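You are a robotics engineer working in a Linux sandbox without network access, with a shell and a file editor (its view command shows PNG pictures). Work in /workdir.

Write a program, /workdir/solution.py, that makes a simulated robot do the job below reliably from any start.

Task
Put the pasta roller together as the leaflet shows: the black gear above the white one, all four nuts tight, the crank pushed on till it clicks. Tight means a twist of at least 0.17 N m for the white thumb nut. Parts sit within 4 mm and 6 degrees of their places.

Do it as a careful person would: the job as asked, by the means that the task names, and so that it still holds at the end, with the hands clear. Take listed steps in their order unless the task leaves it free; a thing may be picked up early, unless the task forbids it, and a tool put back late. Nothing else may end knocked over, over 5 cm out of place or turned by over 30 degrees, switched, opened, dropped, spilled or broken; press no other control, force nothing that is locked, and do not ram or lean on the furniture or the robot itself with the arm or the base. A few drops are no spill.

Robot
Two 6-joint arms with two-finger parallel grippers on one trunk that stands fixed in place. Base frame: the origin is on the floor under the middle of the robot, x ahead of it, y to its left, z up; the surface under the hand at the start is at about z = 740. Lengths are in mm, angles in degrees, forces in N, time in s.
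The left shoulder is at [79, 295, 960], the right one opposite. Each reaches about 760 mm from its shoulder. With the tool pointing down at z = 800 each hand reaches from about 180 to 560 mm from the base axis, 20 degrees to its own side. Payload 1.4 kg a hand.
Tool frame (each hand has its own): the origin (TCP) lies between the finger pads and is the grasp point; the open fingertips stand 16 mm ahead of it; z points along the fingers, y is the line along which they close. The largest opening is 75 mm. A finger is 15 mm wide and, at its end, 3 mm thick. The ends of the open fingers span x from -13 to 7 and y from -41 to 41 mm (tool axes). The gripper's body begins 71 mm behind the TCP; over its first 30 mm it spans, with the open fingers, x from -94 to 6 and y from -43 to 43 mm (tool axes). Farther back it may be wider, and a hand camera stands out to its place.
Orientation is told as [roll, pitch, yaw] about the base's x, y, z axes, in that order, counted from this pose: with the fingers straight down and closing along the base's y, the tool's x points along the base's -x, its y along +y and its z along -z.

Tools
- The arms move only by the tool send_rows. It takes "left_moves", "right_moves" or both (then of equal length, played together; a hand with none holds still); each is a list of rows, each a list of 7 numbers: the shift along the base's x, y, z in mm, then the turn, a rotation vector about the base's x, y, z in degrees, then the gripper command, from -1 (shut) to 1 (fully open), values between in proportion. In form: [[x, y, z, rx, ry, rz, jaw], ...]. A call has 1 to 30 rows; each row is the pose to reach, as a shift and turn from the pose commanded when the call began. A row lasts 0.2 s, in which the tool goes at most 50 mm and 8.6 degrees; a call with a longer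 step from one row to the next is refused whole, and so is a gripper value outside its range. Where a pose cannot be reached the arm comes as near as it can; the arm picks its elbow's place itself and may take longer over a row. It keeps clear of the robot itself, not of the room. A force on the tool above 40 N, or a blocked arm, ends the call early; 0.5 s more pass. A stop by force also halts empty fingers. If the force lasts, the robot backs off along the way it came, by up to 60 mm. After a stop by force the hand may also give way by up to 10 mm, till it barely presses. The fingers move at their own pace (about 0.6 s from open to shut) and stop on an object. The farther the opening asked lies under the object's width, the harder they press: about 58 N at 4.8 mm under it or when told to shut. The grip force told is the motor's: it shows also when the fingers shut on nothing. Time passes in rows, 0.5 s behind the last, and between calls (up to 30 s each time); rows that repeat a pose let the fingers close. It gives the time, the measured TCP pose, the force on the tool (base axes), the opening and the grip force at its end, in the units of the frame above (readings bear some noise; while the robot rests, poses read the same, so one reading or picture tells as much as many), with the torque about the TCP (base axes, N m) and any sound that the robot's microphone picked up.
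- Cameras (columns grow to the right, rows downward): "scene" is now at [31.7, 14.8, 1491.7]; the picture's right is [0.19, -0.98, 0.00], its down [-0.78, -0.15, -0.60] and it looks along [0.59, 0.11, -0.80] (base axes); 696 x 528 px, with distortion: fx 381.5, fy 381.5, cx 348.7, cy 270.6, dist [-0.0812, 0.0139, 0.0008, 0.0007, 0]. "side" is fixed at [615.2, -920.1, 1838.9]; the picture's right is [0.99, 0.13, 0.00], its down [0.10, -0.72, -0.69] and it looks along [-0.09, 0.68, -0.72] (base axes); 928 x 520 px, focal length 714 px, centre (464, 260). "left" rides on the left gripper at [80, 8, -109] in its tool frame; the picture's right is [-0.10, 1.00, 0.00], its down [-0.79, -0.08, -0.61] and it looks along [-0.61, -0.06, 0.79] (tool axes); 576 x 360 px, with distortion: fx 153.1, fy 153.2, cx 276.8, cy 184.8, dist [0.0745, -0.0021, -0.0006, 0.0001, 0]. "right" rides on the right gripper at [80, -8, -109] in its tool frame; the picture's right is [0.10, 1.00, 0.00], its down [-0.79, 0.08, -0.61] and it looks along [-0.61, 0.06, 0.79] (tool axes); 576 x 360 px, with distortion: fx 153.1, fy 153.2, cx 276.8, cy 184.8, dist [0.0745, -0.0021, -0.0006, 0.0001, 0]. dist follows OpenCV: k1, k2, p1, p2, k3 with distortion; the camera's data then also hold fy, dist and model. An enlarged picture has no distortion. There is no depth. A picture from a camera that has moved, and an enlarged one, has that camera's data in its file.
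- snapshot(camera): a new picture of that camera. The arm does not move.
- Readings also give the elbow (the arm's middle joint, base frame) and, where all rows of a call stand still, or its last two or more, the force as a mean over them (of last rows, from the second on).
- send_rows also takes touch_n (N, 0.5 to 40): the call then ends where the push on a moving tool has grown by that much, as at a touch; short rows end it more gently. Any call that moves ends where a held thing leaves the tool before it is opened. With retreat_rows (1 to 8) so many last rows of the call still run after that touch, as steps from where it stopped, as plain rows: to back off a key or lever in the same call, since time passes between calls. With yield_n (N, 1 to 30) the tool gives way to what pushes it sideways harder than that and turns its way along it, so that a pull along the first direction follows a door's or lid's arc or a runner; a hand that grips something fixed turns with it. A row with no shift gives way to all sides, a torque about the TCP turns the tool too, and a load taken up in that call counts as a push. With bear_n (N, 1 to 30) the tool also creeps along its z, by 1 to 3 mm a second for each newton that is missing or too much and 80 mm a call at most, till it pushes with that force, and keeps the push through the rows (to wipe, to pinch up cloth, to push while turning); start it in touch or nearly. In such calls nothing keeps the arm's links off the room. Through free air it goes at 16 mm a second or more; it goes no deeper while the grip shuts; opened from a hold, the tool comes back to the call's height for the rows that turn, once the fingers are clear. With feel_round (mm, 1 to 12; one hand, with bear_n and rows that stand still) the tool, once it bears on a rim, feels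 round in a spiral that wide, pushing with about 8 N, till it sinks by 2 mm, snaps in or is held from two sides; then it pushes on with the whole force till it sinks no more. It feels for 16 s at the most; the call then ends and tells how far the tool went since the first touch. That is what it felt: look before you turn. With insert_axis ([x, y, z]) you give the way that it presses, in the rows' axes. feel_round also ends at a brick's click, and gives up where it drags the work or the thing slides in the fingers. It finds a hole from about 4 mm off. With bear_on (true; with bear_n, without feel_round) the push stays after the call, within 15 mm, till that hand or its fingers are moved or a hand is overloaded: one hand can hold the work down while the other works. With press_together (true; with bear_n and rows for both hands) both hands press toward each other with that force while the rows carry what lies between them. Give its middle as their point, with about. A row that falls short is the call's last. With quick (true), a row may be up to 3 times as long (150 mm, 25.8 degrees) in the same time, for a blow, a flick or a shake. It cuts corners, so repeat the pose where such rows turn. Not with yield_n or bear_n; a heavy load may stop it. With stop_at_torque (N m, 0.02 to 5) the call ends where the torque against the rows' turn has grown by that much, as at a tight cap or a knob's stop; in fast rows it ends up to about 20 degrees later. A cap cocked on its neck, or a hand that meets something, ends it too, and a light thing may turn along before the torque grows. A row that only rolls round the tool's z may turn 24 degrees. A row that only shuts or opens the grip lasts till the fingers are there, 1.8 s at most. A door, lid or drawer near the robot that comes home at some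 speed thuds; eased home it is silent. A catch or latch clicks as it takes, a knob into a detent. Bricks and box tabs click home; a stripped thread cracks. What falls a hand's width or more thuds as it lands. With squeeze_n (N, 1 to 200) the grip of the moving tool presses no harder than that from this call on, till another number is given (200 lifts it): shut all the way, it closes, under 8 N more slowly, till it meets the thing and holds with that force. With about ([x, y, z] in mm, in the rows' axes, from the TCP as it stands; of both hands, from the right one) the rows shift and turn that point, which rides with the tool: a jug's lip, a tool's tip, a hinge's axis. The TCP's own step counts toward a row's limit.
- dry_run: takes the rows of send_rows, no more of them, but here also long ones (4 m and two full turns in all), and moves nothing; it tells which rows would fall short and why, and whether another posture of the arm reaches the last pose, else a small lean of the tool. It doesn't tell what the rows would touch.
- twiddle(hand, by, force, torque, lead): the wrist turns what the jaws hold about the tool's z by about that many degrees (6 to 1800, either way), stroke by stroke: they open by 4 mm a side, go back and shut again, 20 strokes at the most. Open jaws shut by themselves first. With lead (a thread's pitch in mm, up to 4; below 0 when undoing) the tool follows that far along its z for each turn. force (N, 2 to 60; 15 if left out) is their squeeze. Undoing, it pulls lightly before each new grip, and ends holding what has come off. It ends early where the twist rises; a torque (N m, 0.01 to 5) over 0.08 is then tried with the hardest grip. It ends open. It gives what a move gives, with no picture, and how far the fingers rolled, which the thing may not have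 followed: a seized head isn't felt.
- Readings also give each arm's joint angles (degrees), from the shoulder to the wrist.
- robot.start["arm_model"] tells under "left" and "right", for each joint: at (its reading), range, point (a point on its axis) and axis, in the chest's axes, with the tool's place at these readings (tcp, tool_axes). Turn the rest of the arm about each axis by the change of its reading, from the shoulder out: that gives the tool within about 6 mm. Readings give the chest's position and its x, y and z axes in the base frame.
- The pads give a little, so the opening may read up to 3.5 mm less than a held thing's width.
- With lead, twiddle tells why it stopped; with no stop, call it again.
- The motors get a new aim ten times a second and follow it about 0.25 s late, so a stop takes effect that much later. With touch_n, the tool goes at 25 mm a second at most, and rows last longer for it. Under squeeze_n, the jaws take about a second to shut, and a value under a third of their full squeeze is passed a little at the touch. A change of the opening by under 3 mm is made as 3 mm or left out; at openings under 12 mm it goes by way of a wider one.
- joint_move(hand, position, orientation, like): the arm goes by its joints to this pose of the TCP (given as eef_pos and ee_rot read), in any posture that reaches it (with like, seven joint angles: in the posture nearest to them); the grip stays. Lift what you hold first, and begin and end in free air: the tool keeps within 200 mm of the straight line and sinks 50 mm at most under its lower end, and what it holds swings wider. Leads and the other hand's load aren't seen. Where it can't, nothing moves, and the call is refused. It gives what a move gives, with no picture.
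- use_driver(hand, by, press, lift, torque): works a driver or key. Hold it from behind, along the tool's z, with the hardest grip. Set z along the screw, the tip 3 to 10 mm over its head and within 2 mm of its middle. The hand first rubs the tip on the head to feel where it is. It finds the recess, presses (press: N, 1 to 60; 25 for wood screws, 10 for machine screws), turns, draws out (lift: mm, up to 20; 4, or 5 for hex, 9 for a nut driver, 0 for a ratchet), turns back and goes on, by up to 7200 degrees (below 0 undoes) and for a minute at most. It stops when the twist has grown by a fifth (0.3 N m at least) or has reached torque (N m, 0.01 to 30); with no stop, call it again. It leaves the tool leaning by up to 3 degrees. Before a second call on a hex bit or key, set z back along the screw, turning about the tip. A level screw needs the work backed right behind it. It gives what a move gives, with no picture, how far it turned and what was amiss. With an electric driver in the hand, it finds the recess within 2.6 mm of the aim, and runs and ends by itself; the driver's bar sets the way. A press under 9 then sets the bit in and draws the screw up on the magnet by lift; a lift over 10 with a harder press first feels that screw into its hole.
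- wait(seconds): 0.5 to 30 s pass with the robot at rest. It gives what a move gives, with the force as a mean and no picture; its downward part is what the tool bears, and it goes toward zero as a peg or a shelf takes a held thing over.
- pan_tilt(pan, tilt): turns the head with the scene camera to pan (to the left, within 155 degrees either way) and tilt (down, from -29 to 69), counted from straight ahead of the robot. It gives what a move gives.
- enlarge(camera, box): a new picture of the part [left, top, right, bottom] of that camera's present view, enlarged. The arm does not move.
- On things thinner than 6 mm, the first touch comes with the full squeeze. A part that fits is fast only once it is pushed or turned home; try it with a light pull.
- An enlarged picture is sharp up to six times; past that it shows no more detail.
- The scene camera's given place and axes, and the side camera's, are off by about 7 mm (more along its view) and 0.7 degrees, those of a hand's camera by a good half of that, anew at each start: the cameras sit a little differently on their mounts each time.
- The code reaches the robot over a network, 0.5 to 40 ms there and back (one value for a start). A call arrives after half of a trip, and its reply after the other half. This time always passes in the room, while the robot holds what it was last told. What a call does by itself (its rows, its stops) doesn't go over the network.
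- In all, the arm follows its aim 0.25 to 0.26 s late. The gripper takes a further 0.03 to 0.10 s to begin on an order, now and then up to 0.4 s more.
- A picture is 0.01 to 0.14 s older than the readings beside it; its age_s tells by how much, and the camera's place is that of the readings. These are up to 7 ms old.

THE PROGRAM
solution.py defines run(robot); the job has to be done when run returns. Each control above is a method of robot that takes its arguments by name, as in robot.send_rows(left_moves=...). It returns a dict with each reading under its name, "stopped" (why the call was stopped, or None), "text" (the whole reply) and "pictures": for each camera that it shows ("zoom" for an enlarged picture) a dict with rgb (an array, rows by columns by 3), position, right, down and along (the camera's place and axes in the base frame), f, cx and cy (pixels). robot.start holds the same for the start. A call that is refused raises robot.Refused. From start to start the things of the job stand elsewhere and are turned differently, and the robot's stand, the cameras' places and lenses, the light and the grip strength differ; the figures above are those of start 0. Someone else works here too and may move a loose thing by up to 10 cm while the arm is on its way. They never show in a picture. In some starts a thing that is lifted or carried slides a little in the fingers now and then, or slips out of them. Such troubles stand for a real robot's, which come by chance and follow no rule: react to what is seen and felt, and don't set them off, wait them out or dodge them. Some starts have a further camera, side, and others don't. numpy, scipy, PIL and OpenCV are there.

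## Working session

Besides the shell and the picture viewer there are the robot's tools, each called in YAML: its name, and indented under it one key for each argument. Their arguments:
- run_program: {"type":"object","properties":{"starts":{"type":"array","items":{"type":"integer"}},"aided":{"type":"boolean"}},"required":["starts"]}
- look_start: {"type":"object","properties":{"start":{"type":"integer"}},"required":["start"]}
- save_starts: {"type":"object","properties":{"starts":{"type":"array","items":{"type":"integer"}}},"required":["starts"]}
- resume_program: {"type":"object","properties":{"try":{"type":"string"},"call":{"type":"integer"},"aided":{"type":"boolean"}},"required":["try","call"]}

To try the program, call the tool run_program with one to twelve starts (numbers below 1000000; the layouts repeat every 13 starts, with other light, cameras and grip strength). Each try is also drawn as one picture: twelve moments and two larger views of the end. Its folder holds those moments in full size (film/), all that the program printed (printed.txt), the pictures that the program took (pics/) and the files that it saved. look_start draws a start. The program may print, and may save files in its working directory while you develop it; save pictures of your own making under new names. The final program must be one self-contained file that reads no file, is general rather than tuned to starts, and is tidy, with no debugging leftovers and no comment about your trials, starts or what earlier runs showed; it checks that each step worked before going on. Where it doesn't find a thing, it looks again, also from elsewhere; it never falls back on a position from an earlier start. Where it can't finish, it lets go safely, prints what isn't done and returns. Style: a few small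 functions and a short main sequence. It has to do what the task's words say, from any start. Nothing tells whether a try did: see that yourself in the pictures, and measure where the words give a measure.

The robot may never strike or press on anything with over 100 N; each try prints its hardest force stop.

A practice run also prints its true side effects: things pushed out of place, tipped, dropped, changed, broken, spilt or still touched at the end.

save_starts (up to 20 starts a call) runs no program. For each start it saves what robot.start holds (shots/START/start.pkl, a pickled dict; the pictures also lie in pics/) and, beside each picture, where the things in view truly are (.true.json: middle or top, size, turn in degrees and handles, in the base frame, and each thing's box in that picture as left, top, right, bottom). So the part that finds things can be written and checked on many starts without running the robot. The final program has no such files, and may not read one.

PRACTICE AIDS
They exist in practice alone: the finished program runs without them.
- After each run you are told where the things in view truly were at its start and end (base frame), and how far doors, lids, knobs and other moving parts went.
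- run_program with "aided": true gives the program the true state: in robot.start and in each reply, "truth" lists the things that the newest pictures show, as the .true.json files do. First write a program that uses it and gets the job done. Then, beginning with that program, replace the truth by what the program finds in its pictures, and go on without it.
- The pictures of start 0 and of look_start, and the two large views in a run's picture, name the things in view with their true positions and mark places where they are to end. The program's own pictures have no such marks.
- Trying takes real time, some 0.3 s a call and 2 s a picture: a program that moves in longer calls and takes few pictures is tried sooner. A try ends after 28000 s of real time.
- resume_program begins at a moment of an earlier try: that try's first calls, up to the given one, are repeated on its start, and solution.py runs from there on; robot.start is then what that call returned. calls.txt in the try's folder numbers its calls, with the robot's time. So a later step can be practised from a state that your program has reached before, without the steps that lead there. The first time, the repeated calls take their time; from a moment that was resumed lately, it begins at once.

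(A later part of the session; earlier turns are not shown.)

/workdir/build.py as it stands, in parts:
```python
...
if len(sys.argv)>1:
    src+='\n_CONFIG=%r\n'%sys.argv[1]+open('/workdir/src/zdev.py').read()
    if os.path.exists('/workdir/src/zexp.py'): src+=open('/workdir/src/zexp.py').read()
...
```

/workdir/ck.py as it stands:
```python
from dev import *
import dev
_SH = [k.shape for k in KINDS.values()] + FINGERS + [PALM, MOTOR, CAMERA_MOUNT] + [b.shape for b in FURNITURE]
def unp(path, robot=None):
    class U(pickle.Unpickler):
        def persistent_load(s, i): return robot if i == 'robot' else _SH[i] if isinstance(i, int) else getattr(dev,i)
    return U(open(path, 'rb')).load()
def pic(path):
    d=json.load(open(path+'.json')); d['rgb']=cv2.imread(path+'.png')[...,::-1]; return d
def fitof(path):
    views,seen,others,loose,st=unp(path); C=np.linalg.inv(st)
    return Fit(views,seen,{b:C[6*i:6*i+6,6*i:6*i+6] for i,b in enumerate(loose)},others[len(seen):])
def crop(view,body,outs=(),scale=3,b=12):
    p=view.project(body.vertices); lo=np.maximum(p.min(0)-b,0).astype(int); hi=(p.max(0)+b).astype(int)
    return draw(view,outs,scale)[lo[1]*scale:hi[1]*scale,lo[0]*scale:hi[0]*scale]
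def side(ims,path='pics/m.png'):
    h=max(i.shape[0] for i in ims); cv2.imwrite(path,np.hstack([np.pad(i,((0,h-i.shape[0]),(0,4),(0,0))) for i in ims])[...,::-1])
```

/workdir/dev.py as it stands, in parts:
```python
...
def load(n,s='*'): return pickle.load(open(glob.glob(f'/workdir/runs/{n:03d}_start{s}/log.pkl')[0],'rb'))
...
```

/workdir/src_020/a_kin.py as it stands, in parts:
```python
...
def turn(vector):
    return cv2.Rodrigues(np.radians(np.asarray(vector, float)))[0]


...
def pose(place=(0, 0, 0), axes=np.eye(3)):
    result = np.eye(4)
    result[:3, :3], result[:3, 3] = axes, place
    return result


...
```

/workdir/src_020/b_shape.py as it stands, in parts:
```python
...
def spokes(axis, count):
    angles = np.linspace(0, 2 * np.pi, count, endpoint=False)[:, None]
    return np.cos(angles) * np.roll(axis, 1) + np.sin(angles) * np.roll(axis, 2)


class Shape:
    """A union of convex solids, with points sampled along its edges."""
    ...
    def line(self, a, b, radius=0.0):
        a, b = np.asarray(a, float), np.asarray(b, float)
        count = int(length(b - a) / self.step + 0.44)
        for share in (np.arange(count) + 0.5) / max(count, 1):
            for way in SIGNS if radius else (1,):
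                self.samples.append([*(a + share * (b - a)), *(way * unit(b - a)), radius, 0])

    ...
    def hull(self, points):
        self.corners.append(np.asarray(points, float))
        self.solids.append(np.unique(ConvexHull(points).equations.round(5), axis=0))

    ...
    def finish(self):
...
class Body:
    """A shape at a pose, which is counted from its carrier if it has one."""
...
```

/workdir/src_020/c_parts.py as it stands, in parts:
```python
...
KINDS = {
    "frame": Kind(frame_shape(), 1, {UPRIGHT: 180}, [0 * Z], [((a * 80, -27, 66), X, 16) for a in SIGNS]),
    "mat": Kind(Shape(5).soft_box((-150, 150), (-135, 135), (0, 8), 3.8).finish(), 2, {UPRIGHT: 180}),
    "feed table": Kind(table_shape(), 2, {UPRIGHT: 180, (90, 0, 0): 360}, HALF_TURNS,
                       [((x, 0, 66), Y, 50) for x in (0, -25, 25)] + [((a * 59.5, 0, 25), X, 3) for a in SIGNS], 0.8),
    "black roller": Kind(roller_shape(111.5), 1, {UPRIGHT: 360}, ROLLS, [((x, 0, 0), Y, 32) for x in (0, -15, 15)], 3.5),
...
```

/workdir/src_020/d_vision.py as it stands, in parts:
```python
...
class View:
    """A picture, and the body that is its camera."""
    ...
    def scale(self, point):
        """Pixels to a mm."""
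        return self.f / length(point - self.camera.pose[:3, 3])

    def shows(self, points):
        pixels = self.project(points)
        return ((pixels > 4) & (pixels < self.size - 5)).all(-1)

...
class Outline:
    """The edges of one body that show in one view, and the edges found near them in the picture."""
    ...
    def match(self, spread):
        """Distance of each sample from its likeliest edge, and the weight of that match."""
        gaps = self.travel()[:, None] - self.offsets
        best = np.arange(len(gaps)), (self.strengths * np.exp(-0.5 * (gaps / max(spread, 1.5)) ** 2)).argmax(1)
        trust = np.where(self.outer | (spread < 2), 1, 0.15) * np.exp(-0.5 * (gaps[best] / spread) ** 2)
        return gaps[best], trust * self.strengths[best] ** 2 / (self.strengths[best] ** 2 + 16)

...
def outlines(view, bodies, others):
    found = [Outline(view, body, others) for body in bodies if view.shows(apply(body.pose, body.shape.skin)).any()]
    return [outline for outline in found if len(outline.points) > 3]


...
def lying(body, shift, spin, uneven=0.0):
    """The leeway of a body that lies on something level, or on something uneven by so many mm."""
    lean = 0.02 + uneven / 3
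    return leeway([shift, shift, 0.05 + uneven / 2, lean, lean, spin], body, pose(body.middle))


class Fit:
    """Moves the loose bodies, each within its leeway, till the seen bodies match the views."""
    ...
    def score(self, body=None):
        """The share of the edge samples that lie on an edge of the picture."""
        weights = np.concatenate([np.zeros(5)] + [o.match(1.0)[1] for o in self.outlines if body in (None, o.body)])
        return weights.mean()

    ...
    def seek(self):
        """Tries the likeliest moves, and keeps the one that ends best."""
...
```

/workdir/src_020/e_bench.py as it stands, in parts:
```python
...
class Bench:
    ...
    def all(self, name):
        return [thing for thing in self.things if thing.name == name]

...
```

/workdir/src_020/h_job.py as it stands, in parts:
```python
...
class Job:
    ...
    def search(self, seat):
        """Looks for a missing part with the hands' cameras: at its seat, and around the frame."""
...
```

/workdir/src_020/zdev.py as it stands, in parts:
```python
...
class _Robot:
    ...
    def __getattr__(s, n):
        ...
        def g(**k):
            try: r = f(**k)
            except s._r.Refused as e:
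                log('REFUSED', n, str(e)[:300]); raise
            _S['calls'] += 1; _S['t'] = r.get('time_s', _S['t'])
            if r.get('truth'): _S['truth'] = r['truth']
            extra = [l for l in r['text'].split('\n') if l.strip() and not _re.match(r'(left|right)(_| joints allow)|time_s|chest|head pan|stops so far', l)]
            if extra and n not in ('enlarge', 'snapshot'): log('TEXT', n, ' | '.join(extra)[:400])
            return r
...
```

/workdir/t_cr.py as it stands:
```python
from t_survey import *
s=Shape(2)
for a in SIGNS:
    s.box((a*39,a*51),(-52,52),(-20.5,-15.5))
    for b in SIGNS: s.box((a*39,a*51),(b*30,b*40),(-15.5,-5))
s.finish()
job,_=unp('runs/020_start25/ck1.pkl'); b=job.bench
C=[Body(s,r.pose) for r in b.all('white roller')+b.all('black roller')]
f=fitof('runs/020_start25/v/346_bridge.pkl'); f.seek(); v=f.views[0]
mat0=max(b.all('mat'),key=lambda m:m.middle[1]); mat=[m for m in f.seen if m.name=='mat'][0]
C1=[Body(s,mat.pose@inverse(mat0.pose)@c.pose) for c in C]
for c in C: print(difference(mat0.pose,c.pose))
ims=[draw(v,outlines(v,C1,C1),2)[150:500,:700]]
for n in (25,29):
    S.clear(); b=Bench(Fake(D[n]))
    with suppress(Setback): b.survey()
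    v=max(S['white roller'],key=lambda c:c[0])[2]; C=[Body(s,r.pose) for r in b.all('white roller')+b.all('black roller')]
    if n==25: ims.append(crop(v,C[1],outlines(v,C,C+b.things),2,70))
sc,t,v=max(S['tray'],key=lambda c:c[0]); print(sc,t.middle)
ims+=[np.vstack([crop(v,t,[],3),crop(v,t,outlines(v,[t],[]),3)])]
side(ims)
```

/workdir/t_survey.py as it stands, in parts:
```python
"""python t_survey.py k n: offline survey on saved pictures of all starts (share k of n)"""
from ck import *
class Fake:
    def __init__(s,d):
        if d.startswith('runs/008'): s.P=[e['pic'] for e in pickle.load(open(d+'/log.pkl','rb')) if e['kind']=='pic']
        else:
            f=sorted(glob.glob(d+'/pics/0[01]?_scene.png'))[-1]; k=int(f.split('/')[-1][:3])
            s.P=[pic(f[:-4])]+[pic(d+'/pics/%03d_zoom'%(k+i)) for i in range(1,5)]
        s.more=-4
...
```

```bash
cd /workdir && python - <<'E'
s=open('src/zdev.py').read()
s=s.replace("            if r.get('truth')","            if k.get('camera') == 'scene': _pk.dump(list(r['pictures'].values())[0], open('v/scene%04d.pic' % _S['calls'], 'wb'))\n            if r.get('truth')")
open('src/zdev.py','w').write(s)
s=open('t_survey.py').read()
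s=s.replace("        else:\n","        elif glob.glob(d+'/v/*.pic'): s.P=[pickle.load(open(p,'rb')) for p in sorted(glob.glob(d+'/v/*.pic'))[:5]]\n        else:\n",1)
s=s.replace("for i in range(1,5)]","for i in range(1,5) if os.path.exists(d+'/pics/%03d_zoom.png'%(k+i))]")
open('t_survey.py','w').write(s)
E
python - <<'E'
s=open('/workdir/t_cr.py').read()
s=s[:s.index('for n in (25,29)')]+'''
def scenes(n,cam): return [View(P,cam) for P in (pic(p[:-4]) for p in sorted(glob.glob(f'runs/020_start{n}/pics/*zoom.png'))) if P['position'][2]>1400]
C=[Body(s,r.pose) for r in b.all('white roller')+b.all('black roller')]
job,_=unp('runs/020_start29/ck1.pkl'); b=job.bench
t=Body(KINDS['tray'].shape,pose((610,-116,748),turn(89*Z)),name='tray'); V=[v for v in scenes(29,b.whole.camera) if v.shows(t.vertices).all()]
for v in V[:5]:
    print(v.f,Fit([v],[t],{t:lying(t,3,2)}).seek().score())
    ims+=[np.vstack([crop(v,t,[],3),crop(v,t,outlines(v,[t],[]),3)])]
side(ims[:4])
'''
open('/workdir/t_cr.py','w').write(s)
E
python t_cr.py
```

```text
[-117.29   -0.58   29.46   -0.01   -0.01  -90.24]
[-46.81  -0.62  29.46  -0.01  -0.01 -90.27]
470.2 0.806833993765266
1143.9 0.5595933335627382
1161.9 0.5865011276238056
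1150.6 0.523794179129359
944.1 0.669322454885648
```

View /workdir/pics/m.png

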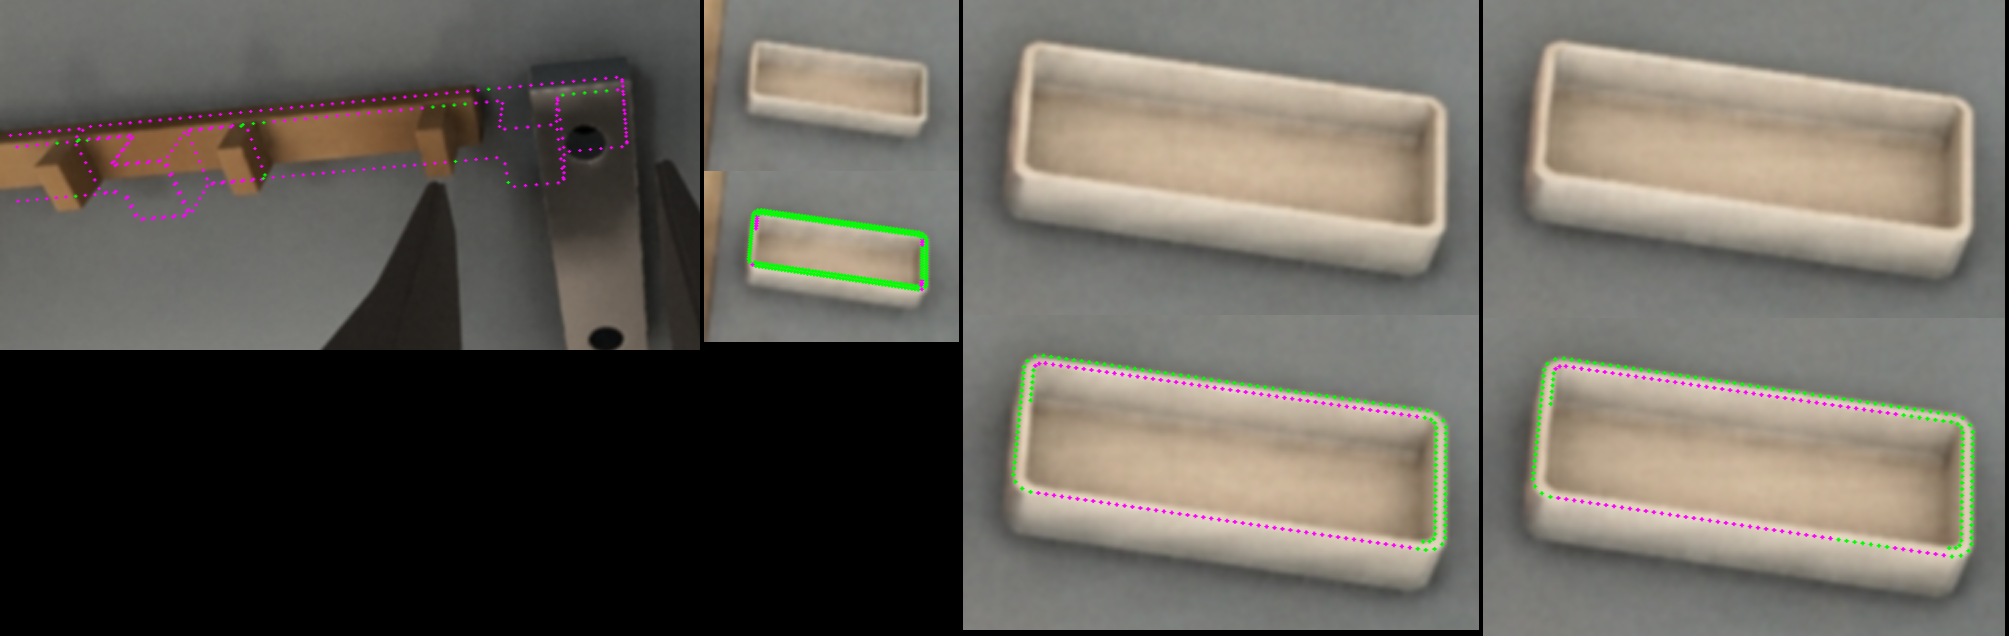

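```bash
cd /workdir && cat > t_tr.py <<'E'
from ck import *
def shape(r):
    s = Shape(2)
    spk=spokes(Z, 12) @ turn(15 * Z)
    rim = [[np.sign(p) * (49.85, 17.8, 0) + radius * p + z * Z for radius,z in ((2.7,20),(5.35,20),(5.35,r),(5.35-.29*r,.29*r),(5.35-r,0),(2.7,3),(5.35-r,r))] for p in spk]
    for before, after in zip(rim, rim[1:] + rim[:1]):
        s.hull(before+after)
        for k in (0,1): s.line(before[k],after[k])
        s.line(before[6],after[6],r)
    s.hull(list(product((-50, 50), (-18, 18), (0, 3))))
    return s.finish()
P=sorted(glob.glob('runs/0[12][089]_*/v/*_tray.pkl'))
R={}
SH={r:shape(r) for r in (0,2,4)}
for p in P:
    f=fitof(p); f.views[0].__dict__.pop('edge_maps',0); f.seek(); t=f.seen[0]
    if f.score(t)<0.5: continue
    for r,s in SH.items():
        o=Outline(f.views[0],Body(s,t.pose),[x for x in f.others if x is not t]); o.search(8); g,w=o.match(2.5); low=o.points[:,2]<8
        if low.sum()>10:
            out=np.sign(((o.origins-o.origins.mean(0))*o.normals).sum(1))
            R.setdefault((r,t.carrier is None),[]).append((np.average((g*out)[low],weights=w[low]+1e-9)/f.views[0].scale(t.middle),w[low].mean(),low.mean()))
for k,v in R.items(): print(k,len(v),np.mean(v,0),np.std(v,0))
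E
python t_tr.py
```

```text
(0, True) 47 [0.12 0.66 0.26] [0.37 0.24 0.17]
(2, True) 49 [-0.    0.65  0.25] [0.49 0.23 0.19]
(4, True) 50 [-0.12  0.67  0.19] [0.68 0.26 0.16]
(0, False) 10 [0.65 0.4  0.15] [0.61 0.1  0.  ]
(2, False) 11 [0.14 0.7  0.1 ] [0.66 0.12 0.01]
(4, False) 12 [-0.39  0.84  0.07] [0.57 0.21 0.  ]
```

```bash
cd /workdir && wc -l src/*.py && cat src/a_kin.py src/b_shape.py src/c_parts.py
```

```text
  125 src/a_kin.py
  142 src/b_shape.py
  131 src/c_parts.py
  267 src/d_vision.py
  165 src/e_bench.py
  211 src/f_arm.py
  137 src/g_plan.py
  427 src/h_job.py
  125 src/zdev.py
 1730 total
"""Puts the pasta roller together, in the order of the leaflet.

The head's camera finds the parts by their edges. The hands' cameras measure where each hand truly is and how
a part sits in it. Lengths are in mm and angles in degrees; a pose is a 4 x 4 matrix.
"""
from collections import namedtuple
from contextlib import suppress
from functools import cached_property, lru_cache, partial
from itertools import combinations, product

import cv2
import numpy as np
from scipy.linalg import block_diag
from scipy.ndimage import maximum_filter
from scipy.spatial import ConvexHull
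from scipy.spatial.transform import Rotation

X, Y, Z = np.eye(3)
SIGNS = (-1, 1)
TABLE_Z = 740


class Setback(Exception):
    """A step did not work, and may be tried again."""


# ---------------------------------------------------------------- poses

def turn(vector):
    return cv2.Rodrigues(np.radians(np.asarray(vector, float)))[0]


def turn_of(matrix):
    return Rotation.from_matrix(matrix[:3, :3]).as_rotvec(degrees=True)


def pose(place=(0, 0, 0), axes=np.eye(3)):
    result = np.eye(4)
    result[:3, :3], result[:3, 3] = axes, place
    return result


def turned(vector):
    return pose(axes=turn(vector))


def inverse(a):
    return pose(-a[:3, :3].T @ a[:3, 3], a[:3, :3].T)


def apply(a, points):
    return np.asarray(points, float) @ a[:3, :3].T + a[:3, 3]


def difference(a, b):
    """Shift and turn that lead from pose a to pose b, in the axes of a."""
    step = inverse(a) @ b
    return np.r_[step[:3, 3], turn_of(step)]


def nudged(a, step):
    return a @ pose(step[:3], turn(step[3:]))


def length(v):
    return np.linalg.norm(v, axis=-1)


def unit(v):
    return v / np.maximum(length(v), 1e-9)[..., None]


def stride(a, b):
    """How far two poses are apart, where a degree counts as 5.8 mm."""
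    step = difference(a, b)
    return max(length(step[:3]), 5.8 * length(step[3:]))


def between(a, b, step):
    """Poses on the straight way from a to b, without a."""
    count = int(stride(a, b) / step) + 1
    return [nudged(a, difference(a, b) * k / count) for k in range(1, count + 1)]


# ---------------------------------------------------------------- an arm's kinematics, from its shoulder

DOWN = np.diag([-1.0, 1.0, -1.0])
UPPER_ARM, FOREARM, WRIST, HAND = 264.0, np.array([245.0, 0, 60]), 74.0, np.array([44.0, 0, 166.3])
JOINT_RANGE = np.array([[-100, -60, 25.3, -87, -87, -117], [100, 117, 174, 87, 87, 117]])


def joints_for(tools):
    """Joint angles that give these tool poses, or come as near as the arm is long."""
    axes = tools[..., :3, :3] @ DOWN
    x, y, z = np.moveaxis(tools[..., :3, 3] - tools[..., :3, :3] @ HAND, -1, 0)
    swing = np.arctan2(y, x)
    cos, sin = np.cos(swing)[..., None], np.sin(swing)[..., None]
    outward, sideways = cos * axes[..., 0, :] + sin * axes[..., 1, :], cos * axes[..., 1, :] - sin * axes[..., 0, :]
    pitch = np.arctan2(outward[..., 2], axes[..., 2, 2])
    out, up, fore = np.hypot(x, y) - 20 + WRIST * np.sin(pitch), z + WRIST * np.cos(pitch), length(FOREARM)
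    cosine = np.clip((out ** 2 + up ** 2 - UPPER_ARM ** 2 - fore ** 2) / (2 * UPPER_ARM * fore), -1, 0.98)
    bend = np.arccos(cosine)
    shoulder = np.arctan2(out, up) - np.arctan2(fore * np.sin(bend), UPPER_ARM + fore * cosine)
    elbow = bend + np.arctan2(FOREARM[2], FOREARM[0])
    lean, roll = -np.arcsin(np.clip(sideways[..., 2], -1, 1)), np.arctan2(sideways[..., 0], sideways[..., 1])
    return np.degrees(np.stack([swing, shoulder, elbow, pitch - shoulder - elbow + np.pi, lean, roll], -1))


def chain(q):
    """The tool's pose, and a point and the direction of each joint's axis."""
    links = [(0 * Z, Z, q[0]), (20 * X, Y, q[1]), (UPPER_ARM * Z, Y, q[2] - 90),
             (FOREARM, Y, q[3] - 90), (-WRIST * Z, X, q[4]), (0 * Z, Z, q[5])]
    at, points, axes = np.eye(4), [], []
    for offset, axis, angle in links:
        at = at @ pose(offset, turn(axis * angle))
        points.append(at[:3, 3])
        axes.append(at[:3, :3] @ axis)
    return at @ pose(DOWN @ HAND, DOWN), np.array(points), np.array(axes)


def raised(q, rise):
    """Joint angles with the hand so much higher, drawn in and tilted as far as the arm needs that."""
    tool, outward = chain(q)[0], turn(q[0] * Z) @ X
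    tries = joints_for(np.array([pose(max(rise, 0) * Z - back * outward) @ tool for back in range(0, 150, 3)]))
    return np.clip(tries[(tries[:, 2] > min(q[2], 40) - 0.1).argmax()], *JOINT_RANGE)


# ---------------------------------------------------------------- shapes and bodies

def spokes(axis, count):
    angles = np.linspace(0, 2 * np.pi, count, endpoint=False)[:, None]
    return np.cos(angles) * np.roll(axis, 1) + np.sin(angles) * np.roll(axis, 2)


class Shape:
    """A union of convex solids, with points sampled along its edges."""

    def __init__(self, step):
        self.step, self.solids, self.corners = step, [], []
        self.samples = []  # rows: point, direction, radius (on the axis of something round), 1 on a hole's rim

    def line(self, a, b, radius=0.0):
        a, b = np.asarray(a, float), np.asarray(b, float)
        count = int(length(b - a) / self.step + 0.44)
        for share in (np.arange(count) + 0.5) / max(count, 1):
            for way in SIGNS if radius else (1,):
                self.samples.append([*(a + share * (b - a)), *(way * unit(b - a)), radius, 0])

    def ring(self, centre, axis, radius, hole=False):
        for spoke in spokes(axis, max(12, int(6.3 * radius / self.step))):
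            self.samples.append([*(centre + radius * spoke), *np.cross(axis, spoke), 0, hole])

    def hull(self, points):
        self.corners.append(np.asarray(points, float))
        self.solids.append(np.unique(ConvexHull(points).equations.round(5), axis=0))

    def loft(self, near, far, rims=(0, 1)):
        """The solid between two outlines."""
        outlines = np.array([near, far], float)
        self.hull(np.vstack(outlines))
        for k in range(len(near)):
            self.line(*outlines[:, k])
            for rim in rims:
                self.line(outlines[rim, k - 1], outlines[rim, k])

    def box(self, xs, ys, zs):
        self.loft(*[[(xs[i], ys[j], z) for i, j in ((0, 0), (0, 1), (1, 1), (1, 0))] for z in zs])
        return self

    def soft_box(self, xs, ys, zs, radius):
        """A box with rounded edges."""
        core = np.array(list(product(*[(min(span) + radius, max(span) - radius) for span in (xs, ys, zs)])))
        bulges = unit(np.array([v for v in product((-1.0, 0, 1), repeat=3) if 0 < np.abs(v).sum() < 3]))
        self.hull((core[:, None] + radius * bulges).reshape(-1, 3))
        for a, b in combinations(core, 2):
            if np.count_nonzero(a - b) == 1:
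                self.line(a, b, radius)
        return self

    def rod(self, centre, axis, ends, radius, outlined=True):
        a, b = (np.asarray(centre, float) + end * axis for end in ends)
        rim = radius * spokes(axis, 20 if radius > 6.3 else 12)
        self.hull(np.r_[a + rim, b + rim])
        if outlined:
            self.line(a, b, radius)
            self.ring(a, axis, radius)
            self.ring(b, axis, radius)
        return self

    def finish(self):
        self.planes, self.vertices = np.vstack(self.solids), np.vstack(self.corners)
        self.firsts = np.cumsum([0] + [len(solid) for solid in self.solids[:-1]])
        self.samples = np.array(self.samples).reshape(-1, 8)
        self.half = np.ptp(self.vertices, axis=0) / 2
        self.middle = self.vertices.min(0) + self.half
        skin = np.vstack([self.vertices] + [self.edges(np.array(eye))[0] for eye in product((-1e6, 1e3, 1e6), repeat=3)])
        self.skin = skin[np.unique(skin // 3, axis=0, return_index=True)[1]]
        return self

    def edges(self, eye):
        """Edge points and their directions, as seen from this eye."""
        points, directions, radii = self.samples[:, :3], self.samples[:, 3:6], self.samples[:, 6:7]
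        across = eye - points
        across -= directions * (across * directions).sum(1, keepdims=True)
        sine = np.clip(radii / np.maximum(length(across), 1e-6)[:, None], 0, 1)
        across = unit(across)
        return points + radii * (sine * across + np.sqrt(1 - sine ** 2) * np.cross(directions, across)), directions

    def distance(self, points):
        """At least how far points lie outside the shape; below 0 inside."""
        result = (np.abs(points - self.middle) - self.half).max(1)
        near = result < 60
        heights = points[near] @ self.planes[:, :3].T + self.planes[:, 3]
        result[near] = np.maximum.reduceat(heights, self.firsts, axis=1).min(1)
        return result

    def cast(self, eye, rays, margin=0.0):
        """How far each ray goes till it meets the shape (grown by the margin), and the normal there."""
        reach, normals = np.full(len(rays), np.inf), np.zeros((len(rays), 3))
        for solid in self.solids:
            slope = solid[:, :3] @ rays.T
            slope[np.abs(slope) < 1e-9] = 1e-9
            crossing = (margin - solid[:, :3] @ eye - solid[:, 3])[:, None] / slope
            entering = np.where(slope < 0, crossing, 0)
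            enter = entering.max(0)
            hit = np.flatnonzero((enter < np.where(slope > 0, crossing, np.inf).min(0)) & (enter < reach))
            reach[hit], normals[hit] = enter[hit], solid[entering[:, hit].argmax(0), :3]
        return reach, normals


class Body:
    """A shape at a pose, which is counted from its carrier if it has one."""

    def __init__(self, shape, at, carrier=None, name=""):
        self.shape, self.local, self.carrier, self.name = shape, at, carrier, name

    @property
    def pose(self):
        return self.local if self.carrier is None else self.carrier.pose @ self.local

    @property
    def middle(self):
        return apply(self.pose, self.shape.middle)

    @property
    def vertices(self):
        return apply(self.pose, self.shape.vertices)

    def put_on(self, carrier):
        at = self.pose
        self.carrier, self.local = carrier, at if carrier is None else inverse(carrier.pose) @ at

    def rides_on(self, other):
        return self is other or (self.carrier is not None and self.carrier.rides_on(other))


def clearance(bodies, others):
    """About how near the bodies come to the others, up to 20 mm; below 0 where they overlap."""
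    least = 20
    for pair in product(bodies, others):
        for a, b in (pair, pair[::-1]):
            to_a = inverse(a.pose) @ b.pose
            if (np.abs(apply(to_a, b.shape.middle) - a.shape.middle)
                    - a.shape.half - np.abs(to_a[:3, :3]) @ b.shape.half).max() > least:
                break
            least = min(least, a.shape.distance(apply(to_a, b.shape.skin)).min())
    return least


# ---------------------------------------------------------------- the parts and the hand
# Each part has x along the rollers, toward the crank, and z up, as it sits in the finished machine.

def frame_shape():
    s = Shape(3).soft_box((-99.6, 99.6), (-92.7, 92.7), (4.2, 13.6), 2.8)
    s.hull(list(product((-80, 80), (-75, 75), (0, 5))))
    for a in SIGNS:
        s.box((a * 72.05, a * 87.9), (-10.6, 10.6), (13.6, 46.1))
        s.box((a * 55.8, a * 58.6), (-26.7, 26.7), (13.6, 17.9))
        s.box((-55.8, 55.8), (a * 23.9, a * 26.7), (13.6, 17.9))
    for a, b in product(SIGNS, SIGNS):
        post = ((10.6, 13.6), (45.8, 13.6), (35.9, 115), (12.2, 115), (10.6, 111.2))
        s.loft(*[[(a * x, b * y, z) for y, z in post] for x in (72.05, 87.9)])
        s.rod((a * 80, b * 25, 0), Z, (115, 137), 2.85)
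        for xs in ((54.2, 57.1), (61.8, 64.7)):
            s.box(a * np.array(xs), (b * 31.3, b * 88.7), (13.6, 22.1))
        for ys in ((31.3, 34.2), (85.8, 88.7)):
            s.box((a * 57.1, a * 61.8), b * np.array(ys), (13.6, 22.1))
    return s.finish()


def tray_shape():
    s = Shape(2)
    rim = [[np.sign(spoke) * (49.85, 17.8, 0) + radius * spoke + 20 * Z for radius in (2.7, 5.35)]
           for spoke in spokes(Z, 12) @ turn(15 * Z)]
    for before, after in zip(rim, rim[1:] + rim[:1]):
        s.hull([corner - drop * Z for corner in before + after for drop in (0, 20)])
        for a, b in zip(before, after):
            s.line(a, b)
    s.hull(list(product((-52, 52), (-20, 20), (0, 3))))
    return s.finish()


def table_shape():
    s = Shape(2.5).box((-61, 61), (-25, 25), (56.2, 74))
    for a in SIGNS:
        s.box((a * 58.1, a * 61), (-25, 25), (0, 56.2))
    return s.finish()


def block_shape():
    s = Shape(1.5).box((-11.6, 11.6), (-6.3, 6.3), (0, 21))
    for b in SIGNS:
        s.box((-8.6, 8.6), (b * 6.3, b * 10.05), (0, 34))
        for a in SIGNS:
            s.box((a * 8.6, a * 11.6), (b * 6.3, b * 14), (0, 34))
    return s.finish()


def roller_shape(shaft_end):
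    s = Shape(2).rod(0 * X, X, (-66.9, 66.9), 16).rod(0 * X, X, (-95.3, shaft_end), 6)
    return s.rod(0 * X, X, (-104, -95.3), 17, outlined=False).finish()


def bridge_shape():
    s = Shape(1.5).box((-8.85, 8.85), (-36.9, 36.9), (0.1, 10))
    for b in SIGNS:
        s.ring(np.array([0, b * 25.05, 10]), Z, 3.75, hole=True)
    return s.finish()


def nut_shape():
    s = Shape(0.8).rod(0 * Z, Z, (5.3, 16), 11.65).rod(0 * Z, Z, (0, 5.3), 7, outlined=False)
    for z in (0, 16):
        s.ring(z * Z, Z, 3.18, hole=True)
    return s.finish()


def crank_shape():
    """The bore opens at the origin, and the arm points along y."""
    s = Shape(1.5).rod(0 * X, X, (0, 24.7), 10.95).box((17.1, 23.9), (0, 66.6), (-5.6, 5.6))
    s.ring(0 * X, X, 6.2, hole=True)
    s.rod(60.7 * Y, X, (26, 72), 11, outlined=False)
    s.line((32, 60.7, 0), (68, 60.7, 0), 11)
    s.ring(np.array([72, 60.7, 0]), X, 9.5)
    return s.finish()


def finger_shape(side):
    """In the tool's axes, with the pad at y = 0. A cut gives z, the two edges' x and the two faces' y."""
    cuts = [(16, 7, -3, 0, 2.9), (13.5, 7, -6, -0.2, 3.5), (-11.3, 7.4, -28, 0.8, 7.8), (-48, 7.6, -61.4, 3.1, 23),
            (-52, 7.6, -94, 3.3, 24), (-68, 7.6, -94, 3.3, 24)]
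    cuts = [[(x, side * y, z) for x, y in ((a, inner), (a, outer), (b, outer), (b, inner))]
            for z, a, b, inner, outer in cuts]
    s = Shape(2)
    for k in range(3):
        s.loft(cuts[k], cuts[k + 1], rims=() if k else (0,))
    s.hull(np.vstack(cuts[3:]))
    return s.finish()


FINGERS = [finger_shape(side) for side in SIGNS]
PALM = Shape(6).box((-94, 7), (-45, 45), (-92, -66)).finish()
MOTOR = Shape(12).rod(-44 * X, Z, (-260, -92), 42).finish()
CAMERA_MOUNT = Shape(6).box((-15, 85), (-14, 14), (-140, -118)).box((72, 114), (-24, 24), (-148, -104)).finish()
FURNITURE = [Body(Shape(400).box((150, 950), (-550, 750), (-300, 0)).finish(), pose(TABLE_Z * Z)),
             Body(Shape(20).box((-100, 178), (-450, 450), (0, 138)).finish(), pose(TABLE_Z * Z))]


def hand_bodies(tool, opening):
    """Fingers, palm, wrist and camera mount, riding on the tool."""
    fingers = [Body(shape, pose(side * opening / 2 * Y), tool) for shape, side in zip(FINGERS, SIGNS)]
    return fingers + [Body(shape, pose(), tool) for shape in (PALM, MOTOR, CAMERA_MOUNT)]


# rests: the ways it can lie (a turn from upright), each with the turn about the vertical after which it looks the same
# twins: the turns that leave it as good as before
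# pinches: where it can be held (middle, closing axis, width), the first ones being those to fit it by
Kind = namedtuple("Kind", "shape count rests twins pinches weight", defaults=((), (), 0))
UPRIGHT, HALF_TURNS = (0, 0, 0), [0 * Z, 180 * Z]
ROLLS = [angle * X for angle in range(-60, 61, 20)]
KINDS = {
    "frame": Kind(frame_shape(), 1, {UPRIGHT: 180}, [0 * Z], [((a * 80, -27, 66), X, 16) for a in SIGNS]),
    "mat": Kind(Shape(5).soft_box((-150, 150), (-135, 135), (0, 8), 3.8).finish(), 2, {UPRIGHT: 180}),
    "feed table": Kind(table_shape(), 2, {UPRIGHT: 180, (90, 0, 0): 360}, HALF_TURNS,
                       [((x, 0, 66), Y, 50) for x in (0, -25, 25)] + [((a * 59.5, 0, 25), X, 3) for a in SIGNS], 0.8),
    "black roller": Kind(roller_shape(111.5), 1, {UPRIGHT: 360}, ROLLS, [((x, 0, 0), Y, 32) for x in (0, -15, 15)], 3.5),
    "white roller": Kind(roller_shape(93.8), 1, {UPRIGHT: 360}, ROLLS, [((x, 0, 0), Y, 32) for x in (0, -15, 15)], 3.5),
    "tray": Kind(tray_shape(), 1, {UPRIGHT: 180}, HALF_TURNS,
                 [((x, 0, 15), Y, 46) for x in (0, -20, 20, -35, 35)] + [((a * 54, 0, 15), X, 2) for a in SIGNS]),
    "crank": Kind(crank_shape(), 1, {UPRIGHT: 360, (180, 0, 0): 360}, [angle * X for angle in range(0, 360, 30)],
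                  [((20.5, y, 0), X, 7) for y in (24, 32)], 0.5),
    "bridge": Kind(bridge_shape(), 2, {UPRIGHT: 180, (0, 90, 0): 180}, HALF_TURNS,
                   [((0, y, 6), X, 18) for y in (0, -13, 13, -20, 20, -27, 27)] + [((0, 0, 5), Z, 10)], 0.5),
    "block": Kind(block_shape(), 4, {UPRIGHT: 180, (90, 0, 0): 360, (0, 90, 0): 360, (180, 0, 0): 180}, HALF_TURNS,
                  [((0, 0, 22), X, 23), ((0, 0, 22), Y, 28)], 0.9),
    "nut": Kind(nut_shape(), 4, {UPRIGHT: 1, (180, 0, 0): 1, (90, 0, 0): 360}, [a * Z for a in range(0, 360, 30)],
                [((0, 0, 11), spoke, 23.5) for spoke in spokes(Z, 12)[:6]]),
}
```

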